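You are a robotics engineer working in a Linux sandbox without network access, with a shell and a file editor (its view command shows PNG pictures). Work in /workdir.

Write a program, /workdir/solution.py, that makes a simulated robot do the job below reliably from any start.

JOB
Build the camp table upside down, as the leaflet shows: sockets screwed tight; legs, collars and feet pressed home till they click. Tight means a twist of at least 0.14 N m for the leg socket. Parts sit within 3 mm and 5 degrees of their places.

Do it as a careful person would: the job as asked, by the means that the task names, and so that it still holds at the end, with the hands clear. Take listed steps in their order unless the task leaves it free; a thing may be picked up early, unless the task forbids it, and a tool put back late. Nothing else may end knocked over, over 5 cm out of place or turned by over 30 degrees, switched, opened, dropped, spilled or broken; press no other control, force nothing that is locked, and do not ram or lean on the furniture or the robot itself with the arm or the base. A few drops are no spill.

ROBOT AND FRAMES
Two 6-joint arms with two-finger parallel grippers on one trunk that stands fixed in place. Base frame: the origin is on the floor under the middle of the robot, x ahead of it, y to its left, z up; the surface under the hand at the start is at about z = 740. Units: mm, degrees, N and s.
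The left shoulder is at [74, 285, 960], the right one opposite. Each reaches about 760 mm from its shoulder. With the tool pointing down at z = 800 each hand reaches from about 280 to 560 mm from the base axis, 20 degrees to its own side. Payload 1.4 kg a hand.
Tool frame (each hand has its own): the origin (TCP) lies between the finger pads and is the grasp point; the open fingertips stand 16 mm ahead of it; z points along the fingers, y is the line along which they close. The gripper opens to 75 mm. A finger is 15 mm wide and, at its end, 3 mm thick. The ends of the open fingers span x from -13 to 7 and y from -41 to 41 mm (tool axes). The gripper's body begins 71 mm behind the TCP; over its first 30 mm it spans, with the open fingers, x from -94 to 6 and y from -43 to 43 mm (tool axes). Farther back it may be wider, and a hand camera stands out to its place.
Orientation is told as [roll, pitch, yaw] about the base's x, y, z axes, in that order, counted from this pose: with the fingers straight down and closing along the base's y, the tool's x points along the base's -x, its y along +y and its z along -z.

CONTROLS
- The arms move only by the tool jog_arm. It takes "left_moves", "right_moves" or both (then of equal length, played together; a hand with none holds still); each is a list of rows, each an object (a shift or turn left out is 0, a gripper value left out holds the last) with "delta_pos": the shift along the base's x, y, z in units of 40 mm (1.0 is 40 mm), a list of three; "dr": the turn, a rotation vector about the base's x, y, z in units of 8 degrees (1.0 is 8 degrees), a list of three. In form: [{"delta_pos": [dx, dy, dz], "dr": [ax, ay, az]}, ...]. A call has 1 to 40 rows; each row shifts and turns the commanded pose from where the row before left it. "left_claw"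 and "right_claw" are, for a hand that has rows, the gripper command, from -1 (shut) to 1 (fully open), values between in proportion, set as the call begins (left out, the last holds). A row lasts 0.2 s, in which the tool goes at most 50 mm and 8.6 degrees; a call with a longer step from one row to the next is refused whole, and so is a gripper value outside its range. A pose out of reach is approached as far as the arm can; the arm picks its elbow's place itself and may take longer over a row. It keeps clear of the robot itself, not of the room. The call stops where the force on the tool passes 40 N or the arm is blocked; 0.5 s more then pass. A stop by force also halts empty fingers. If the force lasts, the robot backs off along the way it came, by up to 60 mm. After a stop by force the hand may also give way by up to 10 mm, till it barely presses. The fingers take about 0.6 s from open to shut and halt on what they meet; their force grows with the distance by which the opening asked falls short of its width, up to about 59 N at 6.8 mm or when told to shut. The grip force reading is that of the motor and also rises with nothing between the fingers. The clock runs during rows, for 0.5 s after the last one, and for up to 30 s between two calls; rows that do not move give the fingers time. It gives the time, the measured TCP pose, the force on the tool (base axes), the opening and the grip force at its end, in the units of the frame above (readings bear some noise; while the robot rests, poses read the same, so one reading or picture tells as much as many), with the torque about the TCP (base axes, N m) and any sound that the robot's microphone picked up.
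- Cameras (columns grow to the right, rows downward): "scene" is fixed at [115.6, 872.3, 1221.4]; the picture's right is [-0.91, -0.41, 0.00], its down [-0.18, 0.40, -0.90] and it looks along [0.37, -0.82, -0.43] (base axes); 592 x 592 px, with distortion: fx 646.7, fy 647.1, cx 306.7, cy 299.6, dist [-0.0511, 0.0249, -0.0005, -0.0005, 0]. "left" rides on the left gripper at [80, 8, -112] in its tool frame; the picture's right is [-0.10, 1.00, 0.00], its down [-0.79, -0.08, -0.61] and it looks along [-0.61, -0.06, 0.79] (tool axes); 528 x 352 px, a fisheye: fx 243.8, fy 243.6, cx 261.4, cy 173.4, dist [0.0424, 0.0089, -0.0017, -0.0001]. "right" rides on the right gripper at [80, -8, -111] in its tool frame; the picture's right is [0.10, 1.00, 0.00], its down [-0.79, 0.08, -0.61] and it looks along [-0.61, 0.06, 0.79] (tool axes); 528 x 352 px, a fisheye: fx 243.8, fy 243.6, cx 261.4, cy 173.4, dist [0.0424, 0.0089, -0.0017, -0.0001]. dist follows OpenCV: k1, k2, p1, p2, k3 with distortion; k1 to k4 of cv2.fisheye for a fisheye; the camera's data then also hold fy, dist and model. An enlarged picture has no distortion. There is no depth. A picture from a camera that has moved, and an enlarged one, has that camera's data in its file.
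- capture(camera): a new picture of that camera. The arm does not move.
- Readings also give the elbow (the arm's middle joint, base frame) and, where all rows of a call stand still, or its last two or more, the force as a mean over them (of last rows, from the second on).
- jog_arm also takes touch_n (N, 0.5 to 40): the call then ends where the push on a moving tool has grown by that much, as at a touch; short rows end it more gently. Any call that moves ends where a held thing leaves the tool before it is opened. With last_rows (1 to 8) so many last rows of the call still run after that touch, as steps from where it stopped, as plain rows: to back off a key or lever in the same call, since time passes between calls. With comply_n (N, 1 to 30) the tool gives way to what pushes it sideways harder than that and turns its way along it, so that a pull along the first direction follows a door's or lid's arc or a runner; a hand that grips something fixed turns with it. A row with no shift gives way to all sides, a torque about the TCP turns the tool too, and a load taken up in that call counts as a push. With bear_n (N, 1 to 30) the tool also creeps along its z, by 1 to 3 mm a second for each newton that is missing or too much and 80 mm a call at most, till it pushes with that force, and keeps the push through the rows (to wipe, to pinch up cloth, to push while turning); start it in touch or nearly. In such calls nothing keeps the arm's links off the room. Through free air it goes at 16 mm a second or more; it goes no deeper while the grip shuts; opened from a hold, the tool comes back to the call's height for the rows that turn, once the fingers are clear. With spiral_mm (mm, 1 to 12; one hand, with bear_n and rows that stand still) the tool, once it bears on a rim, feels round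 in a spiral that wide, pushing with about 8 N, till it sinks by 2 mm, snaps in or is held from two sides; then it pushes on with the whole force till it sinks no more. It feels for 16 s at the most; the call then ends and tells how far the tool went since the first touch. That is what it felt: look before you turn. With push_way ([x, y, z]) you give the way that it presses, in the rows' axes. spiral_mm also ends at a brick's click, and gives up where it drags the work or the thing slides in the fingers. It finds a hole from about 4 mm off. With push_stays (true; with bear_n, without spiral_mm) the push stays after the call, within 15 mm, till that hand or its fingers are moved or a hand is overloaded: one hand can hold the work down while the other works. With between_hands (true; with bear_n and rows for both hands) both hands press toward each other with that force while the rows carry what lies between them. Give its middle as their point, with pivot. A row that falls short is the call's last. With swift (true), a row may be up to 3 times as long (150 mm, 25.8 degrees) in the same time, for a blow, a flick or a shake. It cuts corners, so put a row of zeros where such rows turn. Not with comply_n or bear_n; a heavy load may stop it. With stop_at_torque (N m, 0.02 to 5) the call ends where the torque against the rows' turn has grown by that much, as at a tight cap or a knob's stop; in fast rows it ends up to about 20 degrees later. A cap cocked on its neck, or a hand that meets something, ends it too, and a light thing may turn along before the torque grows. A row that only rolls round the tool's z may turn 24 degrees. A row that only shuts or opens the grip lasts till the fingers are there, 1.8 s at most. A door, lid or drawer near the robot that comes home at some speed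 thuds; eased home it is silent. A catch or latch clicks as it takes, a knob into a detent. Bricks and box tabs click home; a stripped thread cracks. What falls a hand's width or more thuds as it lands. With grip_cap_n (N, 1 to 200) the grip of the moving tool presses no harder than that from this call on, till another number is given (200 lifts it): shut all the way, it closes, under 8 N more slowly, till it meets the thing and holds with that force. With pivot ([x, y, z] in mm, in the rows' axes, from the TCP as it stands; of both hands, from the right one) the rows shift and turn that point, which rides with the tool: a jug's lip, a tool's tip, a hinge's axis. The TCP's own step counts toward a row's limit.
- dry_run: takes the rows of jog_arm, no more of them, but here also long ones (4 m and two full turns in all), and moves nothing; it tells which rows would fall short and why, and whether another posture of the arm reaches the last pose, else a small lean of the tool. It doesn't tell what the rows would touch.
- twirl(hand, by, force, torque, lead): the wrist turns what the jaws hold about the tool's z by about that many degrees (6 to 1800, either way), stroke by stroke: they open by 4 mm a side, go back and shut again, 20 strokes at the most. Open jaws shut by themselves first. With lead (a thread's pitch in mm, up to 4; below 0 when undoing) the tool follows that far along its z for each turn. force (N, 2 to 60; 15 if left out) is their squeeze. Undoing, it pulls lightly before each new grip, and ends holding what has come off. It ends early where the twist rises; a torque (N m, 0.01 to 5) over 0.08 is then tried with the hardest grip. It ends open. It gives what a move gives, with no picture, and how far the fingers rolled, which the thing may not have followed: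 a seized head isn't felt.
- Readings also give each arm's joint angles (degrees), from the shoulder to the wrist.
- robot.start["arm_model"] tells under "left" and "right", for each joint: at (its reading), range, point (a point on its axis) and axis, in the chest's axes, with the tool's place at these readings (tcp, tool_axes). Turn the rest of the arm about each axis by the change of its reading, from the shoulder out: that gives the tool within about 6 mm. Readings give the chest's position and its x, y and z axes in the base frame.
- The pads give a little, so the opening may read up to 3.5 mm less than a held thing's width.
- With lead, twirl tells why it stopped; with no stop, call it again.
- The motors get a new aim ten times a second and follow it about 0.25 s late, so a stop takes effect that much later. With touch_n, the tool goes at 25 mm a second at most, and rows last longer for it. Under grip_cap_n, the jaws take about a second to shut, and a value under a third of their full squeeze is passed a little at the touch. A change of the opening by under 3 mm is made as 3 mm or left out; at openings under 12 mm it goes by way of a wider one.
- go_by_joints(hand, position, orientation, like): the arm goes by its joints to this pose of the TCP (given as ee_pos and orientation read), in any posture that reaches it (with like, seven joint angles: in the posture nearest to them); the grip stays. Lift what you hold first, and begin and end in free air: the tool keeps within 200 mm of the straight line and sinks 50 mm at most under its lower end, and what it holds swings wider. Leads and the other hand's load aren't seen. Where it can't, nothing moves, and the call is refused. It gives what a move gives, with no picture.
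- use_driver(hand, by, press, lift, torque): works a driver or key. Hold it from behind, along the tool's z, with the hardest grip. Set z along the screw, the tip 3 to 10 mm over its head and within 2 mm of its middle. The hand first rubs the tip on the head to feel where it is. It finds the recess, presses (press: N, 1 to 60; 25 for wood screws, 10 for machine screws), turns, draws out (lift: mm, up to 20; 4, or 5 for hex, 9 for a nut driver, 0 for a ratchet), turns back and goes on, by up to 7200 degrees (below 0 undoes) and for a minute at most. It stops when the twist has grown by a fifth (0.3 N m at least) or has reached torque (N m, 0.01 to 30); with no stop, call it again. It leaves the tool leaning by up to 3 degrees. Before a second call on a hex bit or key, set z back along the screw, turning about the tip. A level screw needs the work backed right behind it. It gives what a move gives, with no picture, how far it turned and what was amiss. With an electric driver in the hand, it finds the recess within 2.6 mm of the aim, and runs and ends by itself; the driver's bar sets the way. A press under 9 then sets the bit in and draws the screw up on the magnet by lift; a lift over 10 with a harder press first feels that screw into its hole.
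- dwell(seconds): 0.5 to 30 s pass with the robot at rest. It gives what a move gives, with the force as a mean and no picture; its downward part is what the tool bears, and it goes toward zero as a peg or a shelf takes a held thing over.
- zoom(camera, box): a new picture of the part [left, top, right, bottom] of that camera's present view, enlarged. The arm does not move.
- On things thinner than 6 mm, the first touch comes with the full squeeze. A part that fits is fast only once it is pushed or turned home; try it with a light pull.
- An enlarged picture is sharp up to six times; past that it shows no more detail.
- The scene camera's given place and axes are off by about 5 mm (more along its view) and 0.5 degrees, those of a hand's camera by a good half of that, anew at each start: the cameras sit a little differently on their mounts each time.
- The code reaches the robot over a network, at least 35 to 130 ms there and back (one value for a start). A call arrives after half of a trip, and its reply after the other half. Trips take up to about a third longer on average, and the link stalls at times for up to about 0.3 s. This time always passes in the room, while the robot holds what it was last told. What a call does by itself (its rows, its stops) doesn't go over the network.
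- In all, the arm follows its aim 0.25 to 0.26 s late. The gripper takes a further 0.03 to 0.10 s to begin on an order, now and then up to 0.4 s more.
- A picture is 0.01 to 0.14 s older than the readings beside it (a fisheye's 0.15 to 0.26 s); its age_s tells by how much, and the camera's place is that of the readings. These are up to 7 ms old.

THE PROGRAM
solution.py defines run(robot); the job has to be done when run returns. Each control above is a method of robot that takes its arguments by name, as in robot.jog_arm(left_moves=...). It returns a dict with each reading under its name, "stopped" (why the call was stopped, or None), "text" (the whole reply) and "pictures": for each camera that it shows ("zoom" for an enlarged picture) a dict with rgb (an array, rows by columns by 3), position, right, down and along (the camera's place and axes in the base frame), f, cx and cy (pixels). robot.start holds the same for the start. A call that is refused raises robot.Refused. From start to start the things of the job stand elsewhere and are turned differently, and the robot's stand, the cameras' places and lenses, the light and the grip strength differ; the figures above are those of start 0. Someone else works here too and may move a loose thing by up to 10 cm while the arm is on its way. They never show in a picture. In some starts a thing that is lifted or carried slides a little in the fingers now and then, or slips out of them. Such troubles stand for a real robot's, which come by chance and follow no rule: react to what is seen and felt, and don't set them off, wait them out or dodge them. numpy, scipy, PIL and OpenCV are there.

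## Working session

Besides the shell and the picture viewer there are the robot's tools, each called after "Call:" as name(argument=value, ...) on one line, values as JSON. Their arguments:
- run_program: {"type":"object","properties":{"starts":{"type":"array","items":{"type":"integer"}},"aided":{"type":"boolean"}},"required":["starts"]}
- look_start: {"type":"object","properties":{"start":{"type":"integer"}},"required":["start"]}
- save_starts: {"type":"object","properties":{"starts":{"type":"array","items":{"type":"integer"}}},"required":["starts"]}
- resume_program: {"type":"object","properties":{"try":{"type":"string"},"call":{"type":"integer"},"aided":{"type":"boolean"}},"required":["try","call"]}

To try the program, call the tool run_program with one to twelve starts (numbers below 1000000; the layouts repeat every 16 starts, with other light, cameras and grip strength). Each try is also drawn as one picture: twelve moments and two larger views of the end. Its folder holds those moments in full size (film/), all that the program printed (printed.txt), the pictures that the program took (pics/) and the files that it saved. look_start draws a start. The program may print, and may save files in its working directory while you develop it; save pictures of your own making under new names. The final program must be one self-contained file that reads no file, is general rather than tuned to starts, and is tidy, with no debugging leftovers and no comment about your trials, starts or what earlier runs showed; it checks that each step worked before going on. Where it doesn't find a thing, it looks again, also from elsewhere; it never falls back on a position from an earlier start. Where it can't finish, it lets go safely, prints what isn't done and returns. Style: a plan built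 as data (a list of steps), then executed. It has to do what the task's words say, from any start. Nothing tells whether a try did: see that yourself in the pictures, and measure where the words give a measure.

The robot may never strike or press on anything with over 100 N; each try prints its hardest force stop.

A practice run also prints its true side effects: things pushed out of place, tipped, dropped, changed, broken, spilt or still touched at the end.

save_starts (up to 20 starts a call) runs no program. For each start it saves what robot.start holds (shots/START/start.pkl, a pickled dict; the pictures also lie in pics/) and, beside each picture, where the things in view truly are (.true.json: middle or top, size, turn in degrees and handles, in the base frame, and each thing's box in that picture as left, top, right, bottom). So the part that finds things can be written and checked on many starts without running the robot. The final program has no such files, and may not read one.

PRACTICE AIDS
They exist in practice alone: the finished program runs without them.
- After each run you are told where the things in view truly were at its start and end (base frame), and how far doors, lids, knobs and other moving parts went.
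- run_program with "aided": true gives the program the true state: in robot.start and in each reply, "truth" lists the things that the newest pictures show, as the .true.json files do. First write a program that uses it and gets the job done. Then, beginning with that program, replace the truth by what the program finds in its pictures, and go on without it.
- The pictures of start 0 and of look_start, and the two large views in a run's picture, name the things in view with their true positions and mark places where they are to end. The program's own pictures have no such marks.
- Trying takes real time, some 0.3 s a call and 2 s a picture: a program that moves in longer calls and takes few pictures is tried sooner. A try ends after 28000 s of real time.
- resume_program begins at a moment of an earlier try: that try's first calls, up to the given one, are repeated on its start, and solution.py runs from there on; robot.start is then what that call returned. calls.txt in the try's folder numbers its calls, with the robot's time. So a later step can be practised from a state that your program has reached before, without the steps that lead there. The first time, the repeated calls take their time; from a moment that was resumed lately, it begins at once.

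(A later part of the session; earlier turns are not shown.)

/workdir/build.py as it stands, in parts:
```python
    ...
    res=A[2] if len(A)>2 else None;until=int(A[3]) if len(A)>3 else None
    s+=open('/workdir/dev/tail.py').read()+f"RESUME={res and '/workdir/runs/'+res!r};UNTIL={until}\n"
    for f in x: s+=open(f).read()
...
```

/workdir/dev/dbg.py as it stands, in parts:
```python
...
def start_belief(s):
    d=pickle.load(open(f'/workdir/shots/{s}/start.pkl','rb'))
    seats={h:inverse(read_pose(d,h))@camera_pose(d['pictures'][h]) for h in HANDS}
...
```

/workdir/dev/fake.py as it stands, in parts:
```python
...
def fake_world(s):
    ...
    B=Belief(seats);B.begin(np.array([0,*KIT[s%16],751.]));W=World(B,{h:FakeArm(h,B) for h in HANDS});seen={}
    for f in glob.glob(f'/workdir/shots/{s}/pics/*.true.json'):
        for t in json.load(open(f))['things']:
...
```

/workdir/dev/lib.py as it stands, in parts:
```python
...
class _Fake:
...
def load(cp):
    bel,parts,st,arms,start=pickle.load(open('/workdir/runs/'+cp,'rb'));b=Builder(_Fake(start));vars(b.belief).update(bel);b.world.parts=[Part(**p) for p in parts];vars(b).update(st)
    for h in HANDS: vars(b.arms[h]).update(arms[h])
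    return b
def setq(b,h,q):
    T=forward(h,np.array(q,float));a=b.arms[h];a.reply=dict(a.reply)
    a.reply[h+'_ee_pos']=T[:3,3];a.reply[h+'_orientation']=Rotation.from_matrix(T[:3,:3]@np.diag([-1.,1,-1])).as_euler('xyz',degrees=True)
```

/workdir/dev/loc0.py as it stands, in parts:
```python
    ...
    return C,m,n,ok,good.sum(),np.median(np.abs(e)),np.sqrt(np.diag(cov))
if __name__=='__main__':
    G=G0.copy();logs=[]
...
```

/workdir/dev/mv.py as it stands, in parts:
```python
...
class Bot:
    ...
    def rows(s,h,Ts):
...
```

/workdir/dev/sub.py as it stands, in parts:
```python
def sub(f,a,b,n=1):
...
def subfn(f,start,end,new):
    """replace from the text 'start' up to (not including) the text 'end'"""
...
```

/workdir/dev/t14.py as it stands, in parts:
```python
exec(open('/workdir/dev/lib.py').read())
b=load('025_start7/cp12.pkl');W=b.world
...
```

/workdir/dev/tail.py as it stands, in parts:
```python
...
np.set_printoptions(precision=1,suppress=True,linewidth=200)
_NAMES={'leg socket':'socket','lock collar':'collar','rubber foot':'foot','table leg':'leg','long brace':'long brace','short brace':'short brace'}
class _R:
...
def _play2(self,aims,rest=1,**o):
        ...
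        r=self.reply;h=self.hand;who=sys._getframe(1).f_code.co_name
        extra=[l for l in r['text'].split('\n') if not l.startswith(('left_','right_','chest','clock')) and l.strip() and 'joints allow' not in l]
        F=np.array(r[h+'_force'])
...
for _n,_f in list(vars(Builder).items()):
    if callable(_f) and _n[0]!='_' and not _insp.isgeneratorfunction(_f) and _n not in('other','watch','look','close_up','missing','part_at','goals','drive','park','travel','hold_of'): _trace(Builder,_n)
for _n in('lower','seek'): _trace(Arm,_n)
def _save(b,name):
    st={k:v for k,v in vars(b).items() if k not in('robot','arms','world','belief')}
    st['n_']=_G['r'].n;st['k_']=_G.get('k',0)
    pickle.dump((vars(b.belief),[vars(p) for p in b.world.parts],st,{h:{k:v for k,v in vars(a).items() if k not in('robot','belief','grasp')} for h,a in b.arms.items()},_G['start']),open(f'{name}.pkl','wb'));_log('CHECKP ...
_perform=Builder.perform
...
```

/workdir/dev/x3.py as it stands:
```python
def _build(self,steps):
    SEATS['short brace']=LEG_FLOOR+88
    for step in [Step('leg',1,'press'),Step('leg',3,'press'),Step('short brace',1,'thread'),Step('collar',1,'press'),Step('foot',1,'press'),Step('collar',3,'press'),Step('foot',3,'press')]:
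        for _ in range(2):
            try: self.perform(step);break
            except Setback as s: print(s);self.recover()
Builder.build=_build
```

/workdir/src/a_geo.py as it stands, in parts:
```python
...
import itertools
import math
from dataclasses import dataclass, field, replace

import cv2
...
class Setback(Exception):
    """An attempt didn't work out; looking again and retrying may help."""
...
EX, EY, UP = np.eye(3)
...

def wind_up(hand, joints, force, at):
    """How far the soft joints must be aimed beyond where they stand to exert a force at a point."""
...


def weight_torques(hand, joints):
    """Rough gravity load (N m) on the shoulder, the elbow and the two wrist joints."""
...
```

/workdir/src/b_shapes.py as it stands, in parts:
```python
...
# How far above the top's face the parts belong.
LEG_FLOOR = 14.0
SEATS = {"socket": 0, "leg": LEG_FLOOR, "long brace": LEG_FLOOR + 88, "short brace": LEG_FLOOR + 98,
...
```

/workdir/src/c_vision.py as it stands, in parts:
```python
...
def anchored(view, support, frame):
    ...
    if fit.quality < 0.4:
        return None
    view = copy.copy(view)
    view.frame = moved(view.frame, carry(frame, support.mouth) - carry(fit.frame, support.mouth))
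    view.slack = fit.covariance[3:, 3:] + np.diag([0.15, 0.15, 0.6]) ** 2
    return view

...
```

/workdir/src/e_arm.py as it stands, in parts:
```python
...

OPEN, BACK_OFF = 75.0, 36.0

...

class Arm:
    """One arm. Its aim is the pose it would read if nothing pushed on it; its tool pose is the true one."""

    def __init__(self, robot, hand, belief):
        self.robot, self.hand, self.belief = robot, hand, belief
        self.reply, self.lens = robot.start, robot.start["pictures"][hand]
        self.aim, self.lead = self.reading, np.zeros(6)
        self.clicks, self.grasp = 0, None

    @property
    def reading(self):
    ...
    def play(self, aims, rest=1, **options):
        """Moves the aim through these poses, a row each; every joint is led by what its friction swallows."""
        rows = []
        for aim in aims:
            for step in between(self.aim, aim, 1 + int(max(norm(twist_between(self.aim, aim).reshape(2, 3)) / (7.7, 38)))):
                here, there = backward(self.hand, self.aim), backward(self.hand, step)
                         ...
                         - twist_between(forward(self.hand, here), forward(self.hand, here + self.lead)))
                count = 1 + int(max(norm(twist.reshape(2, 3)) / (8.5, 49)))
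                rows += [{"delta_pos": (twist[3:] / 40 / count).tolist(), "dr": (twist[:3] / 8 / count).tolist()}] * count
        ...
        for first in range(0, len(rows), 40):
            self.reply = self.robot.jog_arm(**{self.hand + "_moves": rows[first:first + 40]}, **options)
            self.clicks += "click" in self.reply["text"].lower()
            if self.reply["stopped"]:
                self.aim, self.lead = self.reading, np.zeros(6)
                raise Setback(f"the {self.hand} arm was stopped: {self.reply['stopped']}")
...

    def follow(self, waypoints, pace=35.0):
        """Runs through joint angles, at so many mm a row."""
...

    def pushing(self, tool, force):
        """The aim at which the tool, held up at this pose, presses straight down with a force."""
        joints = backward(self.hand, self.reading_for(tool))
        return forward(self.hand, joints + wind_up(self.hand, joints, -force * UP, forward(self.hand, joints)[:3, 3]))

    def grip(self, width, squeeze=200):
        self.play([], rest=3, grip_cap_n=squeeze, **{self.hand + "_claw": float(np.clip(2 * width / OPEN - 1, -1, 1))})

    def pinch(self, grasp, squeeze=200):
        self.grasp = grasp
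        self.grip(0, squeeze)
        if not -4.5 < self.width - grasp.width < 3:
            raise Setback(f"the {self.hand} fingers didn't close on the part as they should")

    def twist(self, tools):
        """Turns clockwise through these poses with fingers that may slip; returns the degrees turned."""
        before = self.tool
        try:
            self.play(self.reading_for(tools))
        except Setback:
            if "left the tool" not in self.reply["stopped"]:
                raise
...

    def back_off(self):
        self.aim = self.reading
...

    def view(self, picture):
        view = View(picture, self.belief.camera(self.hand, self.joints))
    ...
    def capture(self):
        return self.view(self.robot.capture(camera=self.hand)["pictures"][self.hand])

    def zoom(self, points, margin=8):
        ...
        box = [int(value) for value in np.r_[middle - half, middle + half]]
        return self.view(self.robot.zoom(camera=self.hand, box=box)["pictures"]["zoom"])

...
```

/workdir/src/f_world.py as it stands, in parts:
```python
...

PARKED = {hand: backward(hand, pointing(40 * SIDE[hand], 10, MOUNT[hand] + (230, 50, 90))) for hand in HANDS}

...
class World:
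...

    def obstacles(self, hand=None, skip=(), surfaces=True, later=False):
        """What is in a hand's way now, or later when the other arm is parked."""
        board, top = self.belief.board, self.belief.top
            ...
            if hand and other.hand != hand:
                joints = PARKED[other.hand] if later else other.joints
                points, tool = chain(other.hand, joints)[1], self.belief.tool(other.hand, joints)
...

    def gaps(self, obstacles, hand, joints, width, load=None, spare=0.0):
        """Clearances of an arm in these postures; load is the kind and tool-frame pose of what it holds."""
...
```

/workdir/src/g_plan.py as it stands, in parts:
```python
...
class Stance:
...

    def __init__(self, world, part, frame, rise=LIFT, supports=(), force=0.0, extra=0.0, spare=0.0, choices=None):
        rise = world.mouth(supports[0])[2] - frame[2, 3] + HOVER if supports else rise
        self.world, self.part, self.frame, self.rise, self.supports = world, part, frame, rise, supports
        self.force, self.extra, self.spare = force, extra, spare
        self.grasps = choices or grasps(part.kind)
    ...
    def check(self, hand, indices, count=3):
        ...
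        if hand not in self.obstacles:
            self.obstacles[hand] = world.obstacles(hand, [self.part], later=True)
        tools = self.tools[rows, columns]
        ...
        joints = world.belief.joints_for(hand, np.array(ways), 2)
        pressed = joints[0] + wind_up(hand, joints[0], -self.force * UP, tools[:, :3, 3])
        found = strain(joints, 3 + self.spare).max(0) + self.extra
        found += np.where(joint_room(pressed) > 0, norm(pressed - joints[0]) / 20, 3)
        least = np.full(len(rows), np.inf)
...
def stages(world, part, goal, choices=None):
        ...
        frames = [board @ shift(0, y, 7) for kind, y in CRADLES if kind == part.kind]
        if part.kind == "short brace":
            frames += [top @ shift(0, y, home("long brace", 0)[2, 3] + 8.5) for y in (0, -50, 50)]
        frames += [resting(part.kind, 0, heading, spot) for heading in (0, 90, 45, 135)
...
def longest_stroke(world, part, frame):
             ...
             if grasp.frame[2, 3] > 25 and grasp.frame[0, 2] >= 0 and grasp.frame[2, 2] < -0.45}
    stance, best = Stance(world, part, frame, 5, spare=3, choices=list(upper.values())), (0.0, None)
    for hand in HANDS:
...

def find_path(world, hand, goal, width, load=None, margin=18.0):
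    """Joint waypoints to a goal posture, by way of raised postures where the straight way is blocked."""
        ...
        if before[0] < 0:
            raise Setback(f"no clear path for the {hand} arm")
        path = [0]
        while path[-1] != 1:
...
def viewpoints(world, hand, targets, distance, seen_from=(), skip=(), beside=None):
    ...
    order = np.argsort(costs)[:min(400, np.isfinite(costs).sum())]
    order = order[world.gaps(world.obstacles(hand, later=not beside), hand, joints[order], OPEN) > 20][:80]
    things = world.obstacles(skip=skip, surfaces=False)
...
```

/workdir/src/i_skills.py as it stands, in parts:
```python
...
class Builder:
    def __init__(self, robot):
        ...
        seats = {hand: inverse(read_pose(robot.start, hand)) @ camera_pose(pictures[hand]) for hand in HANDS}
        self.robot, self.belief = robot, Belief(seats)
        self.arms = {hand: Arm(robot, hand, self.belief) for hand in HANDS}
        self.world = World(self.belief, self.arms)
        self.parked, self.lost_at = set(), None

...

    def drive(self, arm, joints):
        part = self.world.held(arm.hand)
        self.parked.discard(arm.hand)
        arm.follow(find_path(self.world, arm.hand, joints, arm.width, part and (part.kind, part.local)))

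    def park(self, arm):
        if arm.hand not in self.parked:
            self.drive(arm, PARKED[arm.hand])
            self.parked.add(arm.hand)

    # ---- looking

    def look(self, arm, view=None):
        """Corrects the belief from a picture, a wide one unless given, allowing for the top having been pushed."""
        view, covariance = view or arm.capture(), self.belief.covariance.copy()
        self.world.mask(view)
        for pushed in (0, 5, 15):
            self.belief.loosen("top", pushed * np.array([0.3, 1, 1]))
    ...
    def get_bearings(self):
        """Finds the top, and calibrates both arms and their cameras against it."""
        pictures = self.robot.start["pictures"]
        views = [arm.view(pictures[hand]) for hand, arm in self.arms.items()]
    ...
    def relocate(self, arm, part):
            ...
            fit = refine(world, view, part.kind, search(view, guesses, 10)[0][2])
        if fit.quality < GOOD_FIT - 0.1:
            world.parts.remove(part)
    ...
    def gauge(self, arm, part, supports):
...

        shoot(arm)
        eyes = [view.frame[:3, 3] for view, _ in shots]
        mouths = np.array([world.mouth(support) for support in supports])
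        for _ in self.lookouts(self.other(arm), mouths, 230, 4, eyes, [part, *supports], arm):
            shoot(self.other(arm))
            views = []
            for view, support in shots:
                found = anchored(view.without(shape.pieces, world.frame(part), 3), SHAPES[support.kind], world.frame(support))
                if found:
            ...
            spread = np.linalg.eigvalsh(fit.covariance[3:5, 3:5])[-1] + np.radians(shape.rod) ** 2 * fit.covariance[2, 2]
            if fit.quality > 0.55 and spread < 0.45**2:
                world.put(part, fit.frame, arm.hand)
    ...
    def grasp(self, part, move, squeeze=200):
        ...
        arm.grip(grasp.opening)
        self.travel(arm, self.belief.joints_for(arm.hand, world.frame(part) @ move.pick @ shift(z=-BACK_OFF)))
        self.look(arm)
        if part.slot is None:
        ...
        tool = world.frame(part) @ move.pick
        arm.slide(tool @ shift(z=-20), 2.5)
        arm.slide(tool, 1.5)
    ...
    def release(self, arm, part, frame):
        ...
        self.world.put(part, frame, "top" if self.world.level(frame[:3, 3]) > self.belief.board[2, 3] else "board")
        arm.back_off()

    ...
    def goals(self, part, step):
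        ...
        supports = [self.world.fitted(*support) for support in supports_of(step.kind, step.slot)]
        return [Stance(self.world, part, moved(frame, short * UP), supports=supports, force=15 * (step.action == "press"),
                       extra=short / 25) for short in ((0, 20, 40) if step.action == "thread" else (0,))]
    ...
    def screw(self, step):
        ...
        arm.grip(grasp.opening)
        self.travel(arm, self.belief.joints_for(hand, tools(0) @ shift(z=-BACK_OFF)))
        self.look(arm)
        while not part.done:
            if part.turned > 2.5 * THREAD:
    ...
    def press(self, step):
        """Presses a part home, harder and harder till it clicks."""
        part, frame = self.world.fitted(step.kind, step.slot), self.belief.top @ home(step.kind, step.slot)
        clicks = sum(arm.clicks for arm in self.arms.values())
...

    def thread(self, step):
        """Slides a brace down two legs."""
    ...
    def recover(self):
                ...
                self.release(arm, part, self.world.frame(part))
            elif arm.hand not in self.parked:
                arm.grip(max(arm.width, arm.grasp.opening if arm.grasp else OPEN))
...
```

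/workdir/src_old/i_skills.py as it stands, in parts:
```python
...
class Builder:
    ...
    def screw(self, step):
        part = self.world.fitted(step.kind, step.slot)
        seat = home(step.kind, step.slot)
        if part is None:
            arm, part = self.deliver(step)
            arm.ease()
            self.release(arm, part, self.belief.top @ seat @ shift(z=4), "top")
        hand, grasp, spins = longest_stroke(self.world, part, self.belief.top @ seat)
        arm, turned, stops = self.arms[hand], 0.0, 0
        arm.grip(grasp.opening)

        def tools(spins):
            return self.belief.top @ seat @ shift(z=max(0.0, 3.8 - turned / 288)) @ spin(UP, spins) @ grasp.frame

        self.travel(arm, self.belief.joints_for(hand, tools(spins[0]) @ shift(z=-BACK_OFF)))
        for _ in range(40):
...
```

```bash
cd /workdir && cat > /tmp/e.py <<'E'
exec(open('/workdir/dev/sub.py').read())
sub('b_shapes.py','LEG_FLOOR = 14.0','LEG_FLOOR = 18.0')
# ---- link
sub('e_arm.py','''class Arm:
    """One arm. Its aim is the pose it would read if nothing pushed on it; its tool pose is the true one."""

    def __init__(self, robot, hand, belief):
        self.robot, self.hand, self.belief = robot, hand, belief
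        self.reply, self.lens = robot.start, robot.start["pictures"][hand]
        self.aim, self.lead = self.reading, np.zeros(6)
        self.clicks, self.grasp = 0, None

''','''class Link:
    """The robot, its newest readings, and how many clicks it has heard."""

    def __init__(self, robot):
        self.robot, self.reply, self.clicks = robot, robot.start, 0

    def call(self, control, **arguments):
        try:
            reply = getattr(self.robot, control)(**arguments)
        except self.robot.Refused as refusal:
            raise Setback(f"{control} was refused: {refusal}") from refusal
        self.reply = {**self.reply, **reply}
        self.clicks += bool(re.search("heard:.*(click|snap)", reply["text"]))
        return reply


class Arm:
    """One arm. Its aim is the pose it would read if nothing pushed on it; its tool pose is the true one."""

    def __init__(self, link, hand, belief):
        self.link, self.hand, self.belief = link, hand, belief
        self.lens = link.reply["pictures"][hand]
        self.aim, self.lead, self.grasp = self.reading, np.zeros(6), None

    @property
    def reply(self):
        return self.link.reply

''')
sub('a_geo.py','import math\n','import math\nimport re\n')
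sub('e_arm.py','''            self.reply = self.robot.jog_arm(**{self.hand + "_moves": rows[first:first + 40]}, **options)
            self.clicks += "click" in self.reply["text"].lower()
            if self.reply["stopped"]:
''','''            if self.link.call("jog_arm", **{self.hand + "_moves": rows[first:first + 40]}, **options)["stopped"]:
''')
sub('e_arm.py','self.robot.capture(camera=self.hand)','self.link.call("capture", camera=self.hand)')
sub('e_arm.py','self.robot.zoom(camera=self.hand, box=box)','self.link.call("zoom", camera=self.hand, box=box)')
sub('e_arm.py','''        rows = []
        for aim in aims:
            for step in between(self.aim, aim, 1 + int(max(norm(twist_between(self.aim, aim).reshape(2, 3)) / (7.7, 38)))):''',
'''        rows, most = [], np.array([8.5, 49]) * (3 if options.get("swift") else 1)
        for aim in aims:
            for step in between(self.aim, aim, 1 + int(max(norm(twist_between(self.aim, aim).reshape(2, 3)) / (most - (0.8, 11))))):''')
sub('e_arm.py','norm(twist.reshape(2, 3)) / (8.5, 49))','norm(twist.reshape(2, 3)) / most)')
subfn('e_arm.py','    def back_off(self)','    def view(self','')
subfn('e_arm.py','    def pushing(self','    def grip(self','''    def pushing(self, tool, force):
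        """The aim at which the tool, held up at this pose, presses straight down with a force, as far as it can."""
        joints = backward(self.hand, self.reading_for(tool))
        wound = wind_up(self.hand, joints, -force * UP)
        return forward(self.hand, joints + wound * min(1, MOST_LAG / max(lag(self.hand, joints, force), 1)))

    def press(self, seat):
        """Pushes down harder and harder, then with a short run-up, till something clicks; returns whether it did."""
        clicks = self.link.clicks
        most = min(30, MOST_LAG / lag(self.hand, self.joints, 1))
        for force in np.linspace(0, most, 2 + int(most / 3))[1:]:
            if self.link.clicks == clicks:
                self.play([self.pushing(moved(seat, UP * (self.tool[2, 3] - seat[2, 3])), force)])
        for run_up in (3, 5, 8):
            if self.link.clicks == clicks:
                self.ease()
                self.slide(moved(seat, UP * (self.tool[2, 3] - seat[2, 3] + run_up + 3)))
                self.play([self.pushing(moved(seat, -2 * run_up * UP), 0.8 * most)], swift=True)
        return self.link.clicks > clicks

''')
sub('e_arm.py','OPEN, BACK_OFF = 75.0, 36.0','OPEN, BACK_OFF, MOST_LAG = 75.0, 36.0, 108.0')
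subfn('a_geo.py','def wind_up(','def weight_torques','''def wind_up(hand, joints, force):
    """How far the soft joints must be aimed beyond where they stand to exert a force with the fingers."""
    tool, points, axes = chain(hand, joints)
    torques = np.sum(axes * np.cross((tool[..., None, :3, 3] - points) / 1000, force), -1)
    return np.degrees(torques / JOINT_STIFFNESS)


def lag(hand, joints, force):
    """How many mm the fingers stay behind their aim while they press down with a force."""
    return norm((forward(hand, joints + wind_up(hand, joints, -force * UP)) - forward(hand, joints))[..., :3, 3])


''')
sub('g_plan.py','''        pressed = joints[0] + wind_up(hand, joints[0], -self.force * UP, tools[:, :3, 3])
''','''        pressed, give = joints[0] + wind_up(hand, joints[0], -self.force * UP), lag(hand, joints[0], self.force) / MOST_LAG
''')
sub('g_plan.py','np.where(joint_room(pressed) > 0, norm(pressed - joints[0]) / 20, 3)','np.where(joint_room(pressed) > 0, give + 2 * np.maximum(0, give - 1), 3)')
# ---- parking
sub('f_world.py','''PARKED = {hand: backward(hand, pointing(40 * SIDE[hand], 10, MOUNT[hand] + (230, 50, 90))) for hand in HANDS}''',
'''PARKED = {hand: np.array([0.0, -15.0, 65.0, 80.0, 90.0, 0.0]) for hand in HANDS}
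WATCHING = {hand: backward(hand, pointing(40 * SIDE[hand], 10, MOUNT[hand] + (230, 50, 90))) for hand in HANDS}''')
sub('f_world.py','''surfaces=True, later=False):
        """What is in a hand's way now, or later when the other arm is parked."""''','''surfaces=True, postures=None):
        """What is in a hand's way now, or once the other arm has taken up one of these postures."""''')
sub('f_world.py','PARKED[other.hand] if later else other.joints','postures[other.hand] if postures else other.joints')
sub('g_plan.py','spare=0.0, choices=None):','spare=0.0, choices=None,\n                 postures=PARKED):')
sub('g_plan.py','self.force, self.extra, self.spare = force, extra, spare','self.force, self.extra, self.spare, self.postures = force, extra, spare, postures')
sub('g_plan.py','world.obstacles(hand, [self.part], later=True)','world.obstacles(hand, [self.part], postures=self.postures)')
sub('g_plan.py','world.obstacles(hand, later=not beside)','world.obstacles(hand, postures=None if beside else PARKED)')
sub('g_plan.py','spare=3, choices=list(upper.values())), (0.0, None)','spare=3, choices=list(upper.values()), postures=WATCHING), (0.0, None)')
sub('f_world.py','''    def gaps(self, obstacles''','''    def standoff(self, hand, tool):
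        """A tool pose drawn back, within reach, till nothing is between the fingers or near their tips."""
        tools = np.array([tool @ shift(z=-back) for back in np.arange(0, 100, 12)])
        tools = tools[:max(1, np.cumprod(joint_room(self.belief.joints_for(hand, tools, 2)) > 1).sum())]
        fingers = hand_balls(0)[hand_balls(0)[:, 3] <= 2]
        clear = self.obstacles(hand, surfaces=False, postures=PARKED).gap(carry_balls(tools, fingers)) > 8
        least = min(3, len(tools) - 1)
        return tools[least + clear[least:].argmax()]

    def gaps(self, obstacles''')
sub('g_plan.py','def find_path(world, hand, goal, width, load=None, margin=18.0):','def find_path(world, hand, goal, width, load, margin):')
sub('g_plan.py','''            raise Setback(f"no clear path for the {hand} arm")
''','''            return None
''')
sub('i_skills.py','''        self.robot, self.belief = robot, Belief(seats)
        self.arms = {hand: Arm(robot, hand, self.belief) for hand in HANDS}''','''        self.link, self.belief = Link(robot), Belief(seats)
        self.arms = {hand: Arm(self.link, hand, self.belief) for hand in HANDS}''')
sub('i_skills.py','pictures = self.robot.start["pictures"]','pictures = self.link.reply["pictures"]')
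sub('i_skills.py','self.parked, self.lost_at = set(), None','self.lost_at = None')
subfn('i_skills.py','    def drive(self','    # ---- looking','''    def drive(self, arm, joints):
        part = self.world.held(arm.hand)
        for margin in (18, 12, 7):
            path = find_path(self.world, arm.hand, joints, arm.width, part and (part.kind, part.local), margin)
            if path is not None:
                return arm.follow(path, 2 * margin)
        raise Setback(f"no clear path for the {arm.hand} arm")

    def park(self, arm, postures=PARKED):
        if norm(arm.joints - postures[arm.hand]) > 8:
            self.drive(arm, postures[arm.hand])

    def back_off(self, arm):
        arm.aim = arm.reading
        arm.slide(self.world.standoff(arm.hand, arm.tool))

''')
sub('e_arm.py','def follow(self, waypoints, pace=35.0):','def follow(self, waypoints, pace):')
sub('i_skills.py','arm.back_off()','self.back_off(arm)',0)
sub('i_skills.py','elif arm.hand not in self.parked:','elif norm(arm.joints - PARKED[arm.hand]) > 8:')
sub('i_skills.py','''        self.travel(arm, self.belief.joints_for(arm.hand, world.frame(part) @ move.pick @ shift(z=-BACK_OFF)))
''','''        standoff = inverse(world.frame(part)) @ world.standoff(arm.hand, world.frame(part) @ move.pick)
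        self.travel(arm, self.belief.joints_for(arm.hand, world.frame(part) @ standoff))
''')
sub('i_skills.py','arm.slide(tool @ shift(z=-20), 2.5)','arm.slide(world.frame(part) @ standoff @ shift(z=14), 2.5)')
sub('i_skills.py','''        self.travel(arm, self.belief.joints_for(hand, tools(0) @ shift(z=-BACK_OFF)))
        self.look(arm)
''','''        self.travel(arm, self.belief.joints_for(hand, world.standoff(hand, tools(0))))
        self.park(self.other(arm), WATCHING)
        self.look(arm)
''')
# ---- gauge
sub('i_skills.py','''        shoot(arm)
        eyes = [view.frame[:3, 3] for view, _ in shots]
        mouths = np.array([world.mouth(support) for support in supports])
        for _ in self.lookouts(self.other(arm), mouths, 230, 4, eyes, [part, *supports], arm):
            shoot(self.other(arm))
''','''        mouths = np.array([world.mouth(support) for support in supports])
        eyes = [carry(arm.tool, EYE[:3, 3])] if in_view(carry(inverse(arm.tool), mouths), arm.width).any() else []
        for k, _ in enumerate(self.lookouts(self.other(arm), mouths, 230, 4, eyes, [part, *supports], arm)):
            for viewer in [self.other(arm)] + [arm] * (k == 0):
                shoot(viewer)
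''')
sub('i_skills.py','if fit.quality > 0.55 and spread < 0.45**2:','if fit.quality > 0.5 and spread < (0.55 + 0.15 * k) ** 2:')
sub('c_vision.py','np.diag([0.15, 0.15, 0.6]) ** 2','np.diag([0.15, 0.15, 0.9]) ** 2')
subfn('i_skills.py','''        part, frame = self.world.fitted(step.kind, step.slot), self.belief.top''','    def thread(self','''        part = self.world.fitted(step.kind, step.slot)
        clicks = self.link.clicks
        if part is None:
            arm, part, seat = self.deliver(step)
        else:
            arm = self.grasp(part, firmest_move(self.world, part))
            seat = arm.tool
        part.done = self.link.clicks > clicks or arm.press(seat)
        self.release(arm, part, self.belief.top @ home(step.kind, step.slot))
        self.confirm(arm, part)
        if not part.done:
            raise Setback(f"the {part.kind} didn't click")

''')
sub('i_skills.py','force=15 * (step.action','force=16 * (step.action')
sub('i_skills.py','if fit.quality < GOOD_FIT - 0.1:','if fit.quality < (0.35 if shape.height > 50 or shape.rod else 0.5):')
sub('g_plan.py','if part.kind == "short brace":','if part.kind == "short brace" and not world.loose("long brace"):')
# harness
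T='/workdir/dev/tail.py'
sub(T,"if k not in('robot','arms','world','belief')}","if k not in('link','arms','world','belief')};st['reply_']=b.link.reply")
sub(T,"if k not in('robot','belief','grasp')}","if k not in('link','belief','grasp')}")
sub(T,"            for h in HANDS: vars(b.arms[h]).update(arms[h])\n            if any(norm(b.arms[h].joints-PARKED[h])>5 for h in b.parked): b.parked=set()\n","            for h in HANDS: vars(b.arms[h]).update({k:v for k,v in arms[h].items() if k in('aim','lead')})\n            b.link.reply={**st.get('reply_',{}),**robot.start}\n")
sub(T,"for _n in('lower','seek')","for _n in('lower','seek','press')")
sub(T,"'hold_of')","'hold_of','back_off')")
sub(T,"and 'joints allow' not in l]","and 'joints allow' not in l and 'stops so far' not in l]")
sub('/workdir/dev/lib.py',"    for h in HANDS: vars(b.arms[h]).update(arms[h])","    b.link.reply=st.get('reply_',start)")
sub('/workdir/dev/lib.py',"a=b.arms[h];a.reply=dict(a.reply)","a=b.link;a.reply=dict(a.reply)")
E
python /tmp/e.py && python build.py dev 022_start7/cp02.pkl x=dev/x3.py; python - <<'E'
exec(open('/workdir/dev/lib.py').read())
print(chain('left',PARKED['left'])[1],forward('left',PARKED['left']))
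E
cat > dev/t8.py <<'E'
exec(open('/workdir/dev/lib.py').read())
import sys,json,glob,time
KIT={0:(435,50),1:(435,100),2:(535,0),3:(485,0),4:(535,100),5:(435,200),6:(485,50),7:(535,-50),8:(485,50),9:(385,100),10:(485,50),11:(435,0),12:(535,-50),13:(385,0),14:(385,50),15:(435,50)}
NAMES={'leg socket':'socket','lock collar':'collar','rubber foot':'foot','table leg':'leg','long brace':'long brace','short brace':'short brace'}
def truth_frame(t):
    k=NAMES[t['name']]
    return k,pose(at=t['centre'])@spin(UP,t['yaw']-90*(k not in('long brace','short brace')))@spin(EY,t['tilt'])@shift(*-SHAPES[k].middle)
def fake(s):
    d=pickle.load(open(f'/workdir/shots/{s}/start.pkl','rb'));b=Builder(_Fake(d));b.belief.begin(np.array([0,*KIT[s%16],751.]));W=b.world;seen={}
    for h in HANDS: setq(b,h,PARKED[h])
    for f in glob.glob(f'/workdir/shots/{s}/pics/*.true.json'):
        for t in json.load(open(f))['things']:
            if NAMES[t['name']] in('socket','collar','foot'): seen[tuple(t['centre'])]=truth_frame(t)
    for k,F in seen.values(): p=Part(k,'board',None);W.put(p,F);W.parts.append(p)
    return b
def desc(b,m):
    g=m.grasp.frame;F=m.target.frame;_,tool=Stance(b.world,m.target.part,F,supports=m.target.supports,force=m.target.force,choices=[m.grasp]).best(m.hand)
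    f=f" Fmax {MOST_LAG/lag(m.hand,backward(m.hand,tool),1):.0f}" if m.target.force else ''
    return f"{m.hand[0]} pt{angle(m.pick[:3,2],-UP):.0f} ga{angle(g[:3,2],-UP):.0f} w{m.grasp.width:.0f} > {F[:3,3].round(0).astype(int).tolist()} t{angle(F[:3,2],UP):.0f}{f};"
if __name__=='__main__':
  for s in map(int,sys.argv[1:]):
    b=fake(s);W=b.world;print('start',s,KIT[s])
    for step in PLAN:
        kind,slot=step.kind,step.slot;c=W.loose(kind);H=W.belief.top@home(kind,slot)
        if not c: W.parts.append(Part(kind,'top',home(kind,slot),slot));continue
        t=time.time()
        for p in sorted(c,key=lambda p:norm(W.frame(p)[:3,3]-H[:3,3])):
            ms=route(W,p,b.goals(p,step))
            if ms: break
        print(' ',kind,slot,f'{time.time()-t:.1f}s',W.frame(p)[:3,3].round(0),len(ms),' '.join(desc(b,m) for m in ms) or 'NONE',flush=True);W.put(p,H,'top');p.slot=slot
        if kind=='socket':
            st=longest_stroke(W,p,H);print('     stroke',st and (st[0],round(angle(st[1].frame[:3,2],-UP)),st[2][0]-st[2][-1]))
E
(OMP_NUM_THREADS=1 timeout 900 python dev/t8.py 0 1 2 3 4 5 6 7 8 9 10 11 12 13 14 15 > /tmp/t8.txt 2>&1 &)
```

```text
['[431 828] CHECKPOINT cp02 pics 76 cpu 36\n']
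[[  60.    300.    960.  ]
 [  80.    300.    960.  ]
 [  11.67  300.   1215.  ]
 [ 160.79  300.   1418.45]
 [ 217.47  300.   1370.88]
 [ 217.47  300.   1370.88]] [[  -0.64   -0.      0.77  316.58]
 [  -0.      1.      0.    300.  ]
 [  -0.77    0.     -0.64 1230.28]
 [   0.      0.      0.      1.  ]]
```

Call:
resume_program(try="022_start7", call=492)

```text
start 7: the program ran to its end; ended at 1242 s after 304 calls; force stops 0; side effects: none; picture: runs/026_start7/film.png
truly, at the start (base frame, mm): long brace middle [535.0, 335.0, 763.0], turned 0.0 degrees; short brace middle [535.0, 219.0, 763.0], turned 0.0 degrees; long brace middle [535.0, 277.0, 763.0], turned 0.0 degrees; short brace middle [535.0, 161.0, 763.0], turned 0.0 degrees; leg socket middle [565.0, -507.0, 754.0], turned 122.0 degrees; table leg middle [650.0, -262.0, 831.0], turned -90.0 degrees; lock collar middle [492.0, -247.0, 757.0], turned 143.0 degrees; rubber foot middle [542.0, -251.0, 762.0], turned -130.0 degrees; leg socket middle [341.0, -123.0, 760.0], turned -165.0 degrees; table leg middle [650.0, -319.0, 831.0], turned -90.0 degrees; lock collar middle [378.0, -238.0, 757.0], turned -111.0 degrees; rubber foot middle [617.0, -314.0, 762.0], turned 3.0 degrees; leg socket middle [356.0, -310.0, 754.0], turned 74.0 degrees; table leg middle [650.0, -376.0, 831.0], turned -90.0 degrees; lock collar middle [486.0, -398.0, 757.0], turned -3.0 degrees; rubber foot middle [565.0, -376.0, 762.0], turned -90.0 degrees
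truly, at the end (base frame, mm): long brace middle [535.0, 335.0, 763.0], turned 0.0 degrees; short brace middle [535.0, 219.0, 763.0], turned 0.0 degrees; long brace middle [535.0, 277.0, 763.0], turned 0.0 degrees; short brace middle [513.0, 108.0, 865.0], turned 0.0 degrees; leg socket middle [565.0, -507.0, 754.0], turned 122.0 degrees; table leg middle [598.0, 110.0, 855.0], turned -23.0 degrees; lock collar middle [598.0, 110.0, 887.0], turned -178.0 degrees; rubber foot middle [544.0, -257.0, 762.0], turned -129.0 degrees; leg socket middle [598.0, 110.0, 777.0], turned -135.0 degrees; table leg middle [428.0, 108.0, 855.0], turned -90.0 degrees; lock collar middle [428.0, 108.0, 887.0], turned -62.0 degrees; rubber foot middle [617.0, -314.0, 762.0], turned 3.0 degrees; leg socket middle [356.0, -310.0, 754.0], turned 74.0 degrees; table leg middle [650.0, -376.0, 831.0], turned -90.0 degrees; lock collar middle [489.0, -394.0, 757.0], turned -7.0 degrees; rubber foot middle [565.0, -376.0, 762.0], turned -90.0 degrees
```

```bash
cd /workdir && W=170 dev/o 026_start7 0 9999 all | grep -v -e ' obs ' -e '\. grip' -e 'survey' -e '\. follow' -e '\. slide' -e '\. settle' -e '\. ease' -e 'relocate' -e 'measure_hold' -e ' deliver' -e ' place '| head -170
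```

```text
[492 0] CHECKPOINT cp04 pics 0 cpu 1
[492 0] perform leg/1
[492 0] press leg/1
[492 0] grasp <leg board None> M(right ga70+ w16 [-8.9 0. 82.2] S[605. 93.5 774.9]t0)
[497 840] fit leg [ 646.6 -275. 751.2] tilt 0.2 q0.61 n202 moved [ 0.2 -0.2 -0. 0.4 -0.6 0.5]
[504 850] fit leg [603.8 86.1 894.9] tilt 1.0 q0.74 n119 moved [-0.7 0.7 0. -0.1 0.2 0.4]
[506 852] gauge right <leg right None> [<socket top 1>]
[509 856] fit socket [605.2 93.1 797.9] tilt 0.0 q1.00 n141 moved [ 0. -0. 0. 0.4 0.3 1.3]
[509 856] fit leg [607.2 93.8 809.9] tilt 0.7 q0.99 n116 moved [ 0.6 0.2 -0.2 1.3 -0.6 -2.5]
[509 856] sd [ 3.6 11.2 14.9 11.7 3.8 10. ] eyes [-295. 86. 145.]
[512 862] fit socket [605.1 93.1 797.9] tilt 0.0 q1.00 n141 moved [ 0. -0. 0. 0.2 0.5 1.1]
[512 862] fit socket [605.8 91.5 797.2] tilt 0.0 q0.94 n134 moved [-0. 0. 0. 0.8 -1.2 0.4]
[512 862] fit leg [605.8 94.1 811.1] tilt 0.7 q0.99 n210 moved [ 0.6 -0. 0.7 -0.4 -0.1 -2. ]
[512 862] sd [ 1.5 2.1 14.8 2.1 2. 6.3] eyes [-294. 86. 144.] [-52. 219. 37.]
[515 866] seek [603.6 85.9 881.1]
[516 867] . seek [605.3 84.1 879.2] lag [ 0.1 -0.1 0.4 -1.7 1.8 -1.6] F [0.1 0.3 0.1] Mz 0.03 w 14.5
[517 868] . seek [604.5 83.5 875.6] lag [-0.2 0.3 0.3 -1.9 1.5 -1.9] F [-0.2 -0.4 0.5] Mz 0.01 w 14.5
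[518 869] . seek [604.6 84.1 876. ] lag [-0.2 0. 0.1 -0.9 1.8 -1.4] F [-0.5 0. -0.1] Mz 0.02 w 14.5
[518 869] = True
[518 869] lower [603.6 85.9 859.1] -1
[522 873] = -0.08
[522 873] = [603.6 85.9 859.1]
[522 873] press [603.6 85.9 859.1]
[523 875] . press [603.3 85.7 859. ] lag [ -2.3 3.6 -0.5 -7. -5.3 -25.4] F [5.2 2.5 2.3] Mz 0.02 w 14.5
[524 876] . press [604.2 83.6 856.2] lag [ -4.4 6.9 -0.9 -16.4 -9.4 -47.3] F [-1.5 -0.6 5. ] Mz -0.01 w 14.5
[525 877] . press [603.5 84.4 854.3] lag [ -6.8 10.7 -1.6 -25.5 -17.1 -72.3] F [ 1.4 0.5 10.4] Mz -0.02 w 14.5
[526 878] . press [604.5 88.5 864. ] lag [0. 0. 0. 0. 0. 0.] F [-0.4 0.1 0.8] Mz 0.04 w 14.5 stopped in row 2 (right hand): the arm was blocked; the commanded pose is now
[526 878] SETBACK the right arm was stopped: stopped in row 2 (right hand): the arm was blocked; the commanded pose is now the measured one
the right arm was stopped: stopped in row 2 (right hand): the arm was blocked; the commanded pose is now the measured one
[526 878] recover
[530 883] release right <leg right 1> [607.7 97.7 778.3]
[533 887] perform leg/1
[533 887] press leg/1
[533 887] grasp <leg top 1> M(left ga40+ w12 [ -6.1 0. 122.3] S[607.7 97.7 778.3]t2)
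[544 914] press [600.1 91.8 900.6]
[545 915] . press [600.2 92.7 899.8] lag [ 0.6 2.7 -0.4 -8.4 0.8 -15. ] F [-1.2 0.2 1.8] Mz 0.04 w 10.7
[546 916] . press [599.5 93. 899.2] lag [ 1.2 5.5 -0.6 -16.7 2.3 -30.4] F [ 0.6 -1. 5.9] Mz 0.0 w 10.5
[547 917] . press [599.3 92.6 898.7] lag [ 1.7 8.2 -0.8 -25.8 4.7 -45.3] F [ 0.2 -0.7 9. ] Mz -0.01 w 10.5
[548 918] . press [598.8 92.4 897.9] lag [ 2.2 11. -0.8 -35.2 7.1 -59.1] F [-2.4 1.5 9.9] Mz -0.01 w 10.5
[549 919] . press [598.5 92.3 897.7] lag [ 2.7 13.8 -1. -45.2 9.6 -73.4] F [ 1.5 -0.3 15. ] Mz 0.02 w 10.5
[550 920] . press [597.3 92.3 896.2] lag [ 3.2 16.8 -1.1 -54.8 12.2 -84.8] F [ 0.7 -0.7 18.3] Mz -0.01 w 10.5 heard: snap
[550 920] = True
[550 920] release left <leg left 1> [605. 93.2 775.4]
[553 924] confirm left <leg top 1>
[555 924] fit leg [605.6 95. 774.3] tilt 0.2 q0.56 n81 moved [-0.1 -0.1 -0. -1.1 1.3 -1.1]
[555 924] sd [ 2.5 2.6 3. 7.4 7.1 14.5] eyes [-425. -406. 462.]
[555 924] = fit q0.56
[555 924] CHECKPOINT cp06 pics 11 cpu 17
[555 924] perform leg/3
[555 924] press leg/3
[555 924] grasp <leg board None> M(right ga40+ w16 [-6.1 0. 86.3] S[436.7 99.2 775.4]t0)
[560 935] fit leg [ 648.1 -332.4 752.1] tilt 0.6 q0.54 n208 moved [ 0. 0.6 0. 3.3 -1.4 0.7]
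[571 950] fit leg [429.7 100. 897.5] tilt 0.1 q0.75 n118 moved [ 0. -0. 0. -0. 0.3 -2.5]
[573 952] gauge right <leg right None> [<socket top 3>]
[577 957] fit socket [439.3 101.1 798.5] tilt 0.0 q0.97 n140 moved [-0. 0. -0. 1.2 0. 1.3]
[577 957] fit socket [439.5 101. 797. ] tilt 0.0 q0.97 n113 moved [ 0. -0. 0. 1.4 -0.1 -0.2]
[577 957] fit leg [434.1 99. 813.4] tilt 0.9 q0.97 n262 moved [ 0. -0.7 0. -3.4 0.1 2.1]
[577 957] sd [ 0.9 1.3 14.8 1.7 1.7 6.3] eyes [ 9. 308. 143.] [-132. -4. 120.]
[582 963] seek [435.7 98.2 883.8]
[583 964] . seek [437.6 99.3 882.2] lag [-0.3 -0. 0.2 -1.9 -1. -1.9] F [0.3 0.5 0.5] Mz 0.0 w 14.5
[584 965] . seek [437.3 99.3 880.5] lag [-0.8 0.2 0.1 -2.6 -2. -2.7] F [0.2 1.5 2.1] Mz 0.01 w 14.5
[585 966] . seek [436.9 99.2 877. ] lag [-1.1 0.5 0.1 -3.3 -2.8 -1.4] F [ 1. -0.2 -0.6] Mz 0.01 w 14.5
[586 967] . seek [436.7 99.8 877.6] lag [-0.4 -0.1 0.1 -1.1 -1.5 -1.7] F [-0.4 0.7 0. ] Mz 0.02 w 14.5
[586 967] = True
[586 967] lower [435.7 98.2 861.8] -1
[590 972] = 0.89
[590 972] = [435.7 98.2 861.8]
[590 972] press [435.7 98.2 861.8]
[591 973] . press [435.4 100.4 861.8] lag [ -2.5 2.3 0.2 -6.7 -8.6 -14.2] F [-0.3 -0.7 2.1] Mz -0.02 w 14.5
[592 974] . press [435.2 100. 860.4] lag [ -4.5 4.3 0.4 -13.8 -15. -28.1] F [-1.9 -3.1 4.6] Mz 0.01 w 14.5
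[593 975] . press [434.2 101.4 859.6] lag [ -6.3 6.4 0.6 -20.4 -23.6 -42.6] F [0.5 1.3 8.6] Mz 0.02 w 14.5
[594 976] . press [433.1 100.4 858.4] lag [ -8.3 8.4 0.7 -27.2 -30.2 -55.4] F [-0.9 -0.2 10.3] Mz 0.03 w 14.5
[595 977] . press [433. 99.4 856.9] lag [-10. 10.4 1.1 -35.3 -37.2 -67.6] F [-2.5 -2.6 13.7] Mz 0.0 w 14.5
[596 978] . press [432.2 100.1 855.3] lag [-11.8 12.4 1.1 -43. -46.3 -79.4] F [-1. 0.2 15.9] Mz -0.03 w 14.5 heard: snap
[596 978] = True
[596 978] release right <leg right 3> [438.1 101.1 775.2]
[599 983] confirm right <leg top 3>
[601 983] fit leg [438.9 98.9 776.5] tilt 0.5 q0.62 n207 moved [ 0.2 0.5 -0. 0.5 -1.5 1.3]
[601 983] sd [3. 0.8 3. 1.2 8.7 3. ] eyes [ 5. 308. 181.]
[601 983] = fit q0.62
[601 983] CHECKPOINT cp11 pics 20 cpu 22
[601 983] perform short brace/1
[601 983] thread short brace/1
[601 983] grasp <short brace board None> M(left ga30+ w7 [-4.5 0. 12.9] S[523.4 97.7 863.2]t0)
[607 995] fit short brace [539.9 150.1 759.8] tilt 0.2 q0.80 n331 moved [ 0. -0.2 0.5 -1.6 -1. 1.5]
[616 1007] fit short brace [520.7 99.7 966.4] tilt 0.4 q0.78 n243 moved [ 0.1 0.1 -0.2 0.3 0.3 0.1]
[617 1008] gauge left <short brace left None> [<leg top 1> <leg top 3>]
[621 1012] fit leg [607.4 96.9 937. ] tilt 0.0 q0.87 n128 moved [ 0. 0. 0. -1.2 1.5 1. ]
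[621 1012] fit leg [437.6 102.2 936.4] tilt 0.0 q0.62 n142 moved [-0. -0. -0. -1.1 1.6 0.4]
[621 1012] fit short brace [524.9 97.2 947.1] tilt 1.0 q0.83 n281 moved [ 0.7 -0.6 -0. 0.6 -0.5 -2.2]
[621 1012] sd [ 4.7 2. 3.2 8. 10.1 8. ] eyes [-213. -226. 123.] [-213. -226. 124.]
[625 1016] fit leg [607.4 96.9 937. ] tilt 0.0 q0.87 n128 moved [ 0. 0. 0. -1.2 1.5 1. ]
[625 1016] fit leg [437.6 102.2 936.4] tilt 0.0 q0.62 n142 moved [-0. -0. -0. -1.1 1.6 0.4]
[625 1016] fit leg [608.4 95.1 936.4] tilt 0.0 q0.80 n125 moved [ 0. 0. -0. -0.2 -0.4 0.4]
[625 1016] fit leg [438.1 104.2 935.2] tilt 0.0 q0.83 n126 moved [-0. 0. 0. -0.6 3.6 -0.7]
[625 1016] fit short brace [524.5 96.6 947.2] tilt 0.5 q0.70 n528 moved [ 0.1 -0.3 0.1 0.3 -1. -2. ]
[625 1016] sd [3.1 0.9 1.5 2.3 3.6 4.7] eyes [-213. -226. 123.] [-213. -226. 124.] [ -62. -266. 58.] [ -62. -270. 59.]
[626 1018] seek [519.9 98.9 950. ]
[627 1019] . seek [519.8 100. 946.1] lag [ 0.2 -0.1 -0.3 0.2 -1.1 0.5] F [ 0.3 -0.2 0. ] Mz 0.01 w 7.7
[628 1020] . seek [519.8 99.9 945.1] lag [ 0.2 -0.1 -0.3 0.1 -1. 0. ] F [-0.7 0.4 0.5] Mz 0.04 w 7.7
[628 1020] = True
[628 1020] lower [519.9 98.9 878. ] -1
[637 1032] = -1.54
[637 1032] = [519.9 98.9 878. ]
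[637 1032] release left <short brace left 1> [523.6 98.1 864. ]
[640 1036] confirm left <short brace top 1>
[642 1036] fit short brace [523.2 97.6 860.6] tilt 0.3 q0.73 n236 moved [ 0. -0.3 0.2 -0.5 -0.5 -3.3]
[642 1036] sd [2.9 1.4 2.5 1.4 3.6 1.9] eyes [ -61. -268. 145.]
[642 1036] = fit q0.73
[642 1036] CHECKPOINT cp12 pics 32 cpu 29
[642 1036] perform collar/1
[642 1036] press collar/1
[642 1036] grasp <collar board None> M(right ga0+ w22 [-0. 0. 18.8] S[432.5 -57.8 758. ]t0)
[647 1052] fit collar [ 488.4 -255.5 756.2] tilt 0.8 q0.82 n121 moved [-0.6 -0.4 -1. -0.1 0.1 -1.5]
[652 1059] set_down right <collar right None> S[432.5 -57.8 758. ]t0
[655 1062] fit collar [430.8 -56.8 811.6] tilt 1.6 q0.97 n64 moved [ 0.7 -1. 0. -0.1 0.3 0.2]
[656 1064] lower [431.9 -58.7 776.8] -1
[657 1065] = -1.05
[657 1065] = [431.9 -58.7 776.8]
[657 1065] release right <collar right None> [432.3 -58.1 757.8]
[660 1069] grasp <collar top None> M(left ga40+ w22 [-6.1 0. 19.4] S[607.8 96.7 883.5]t0)
[665 1080] fit collar [429.5 -61.4 764.7] tilt 1.1 q0.98 n98 moved [-0.9 -0.7 1.5 -0.8 0.4 0.6]
[673 1091] fit collar [601.2 99.3 962.7] tilt 1.5 q0.89 n47 moved [ 0.2 0.4 0. 0.3 -0. 0.2]
[676 1094] gauge left <collar left None> [<leg top 1>]
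[680 1098] fit leg [606.5 97. 937.1] tilt 0.0 q0.98 n122 moved [ 0. -0. 0. -1.9 1.1 0.5]
[680 1098] fit leg [608.5 95.6 937.3] tilt 0.0 q0.66 n138 moved [-0. 0. -0. 0.1 -0.2 0.7]
[680 1098] fit collar [607.7 96.4 950.4] tilt 0.5 q0.93 n80 moved [ 0.5 0. -0. -0.5 0.7 -0.5]
[680 1098] sd [ 8.2 7. 14.9 2.7 2.7 6.4] eyes [-208. -229. 121.] [-128. 60. 51.]
[681 1100] seek [603.2 97.7 955. ]
[682 1101] . seek [602.6 96.1 952.7] lag [ 0. 0.1 -0.1 0.5 1.6 -1.2] F [-0.1 -0.8 0.8] Mz -0.01 w 19.4
[683 1102] . seek [602.8 96.8 947.4] lag [ 0. 0. -0.1 -0.8 1.3 1.3] F [ 5.6 -1.1 1.2] Mz 0.0 w 19.4
[684 1103] . seek [603.3 97.3 944.5] lag [-0. -0.2 -0.2 -0.1 0.4 1.9] F [-0.3 0.1 -0.8] Mz 0.0 w 19.4
[684 1103] = True
[684 1103] lower [603.2 97.7 903. ] -1
[690 1111] = -1.32
[690 1111] = [603.2 97.7 903. ]
[690 1111] press [603.2 97.7 903. ]
[691 1112] . press [602.8 98.4 901.3] lag [ 1.1 3.6 -0.2 -10.6 3.1 -17.7] F [1.5 0.2 4.7] Mz 0.02 w 19.4
[692 1113] . press [602.5 98.7 900.8] lag [ 2.2 6.7 -0.1 -21.7 6.8 -35. ] F [-0.7 0.2 7.3] Mz 0.01 w 19.4
[693 1114] . press [601.9 98.2 899.9] lag [ 3.2 9.9 -0. -33.3 11.5 -51.1] F [-1.1 0.5 8.7] Mz 0.04 w 19.4
[694 1115] . press [601.6 98.7 899.3] lag [ 4.1 13.1 -0. -45.8 15.3 -66.9] F [-0.8 1. 14.3] Mz -0.02 w 19.4
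[695 1116] . press [600.9 99.3 898.2] lag [ 5.2 16.2 -0. -58.3 19.4 -80.9] F [-3.3 1. 17. ] Mz 0.01 w 19.4
[698 1120] . press [599.5 101. 898.3] lag [ 4. 12.9 0. -43.9 13.2 -68.7] F [-2.8 0.5 13.1] Mz 0.02 w 19.4 heard: snap
[698 1120] = True
[698 1120] release left <collar left 1> [608.4 95.8 884.6]
[701 1124] confirm left <collar top 1>
[703 1124] fit collar [605.4 99.4 881.9] tilt 0.1 q0.80 n88 moved [ 0. -0.1 -0. -3.1 3.6 -2.8]
[703 1124] sd [2.9 2.9 3. 5.8 6.3 5.4] eyes [-208. -231. 190.]
[703 1124] = fit q0.80
[703 1124] CHECKPOINT cp16 pics 45 cpu 42
[703 1124] perform foot/1
[703 1124] press foot/1
[703 1124] grasp <foot board None> M(right ga50+ w23 [-7.3 0. 25.3] S[435.6 45.9 758.6]t0)
[708 1135] fit foot [ 537.5 -264. 764.2] tilt 0.6 q0.83 n79 moved [-0.2 0.2 0.2 3.4 1.2 0.2]
[711 1140] SETBACK the right fingers didn't close on the part as they should
the right fingers didn't close on the part as they should
[711 1140] recover
[715 1145] perform foot/1
[715 1145] press foot/1
[715 1145] grasp <foot board None> M(right ga50+ w23 [-7.3 0. 25.3] S[525.5 4.4 758.6]t0)
[719 1148] fit foot [ 538.5 -266.2 764.5] tilt 0.5 q0.81 n77 moved [-0.1 0.1 -0.3 2.3 0.3 0.5]
[722 1154] SETBACK the right fingers didn't close on the part as they should
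the right fingers didn't close on the part as they should
[722 1154] recover
[726 1158] CHECKPOINT cp14 pics 49 cpu 47
[726 1158] perform collar/3
[726 1158] press collar/3
[726 1158] grasp <collar board None> M(right ga30+ w22 [-4.7 0. 20.3] S[437.3 101.3 884.5]t0)
[730 1162] fit collar [ 374.9 -245.5 757.2] tilt 0.7 q0.92 n106 moved [ 0.3 -0.2 -0.1 0.1 0.2 -1.3]
[737 1173] fit collar [434. 98.6 969.6] tilt 2.3 q0.90 n70 moved [ 1.4 -1.2 0. -0.5 -0.1 -1.5]
```

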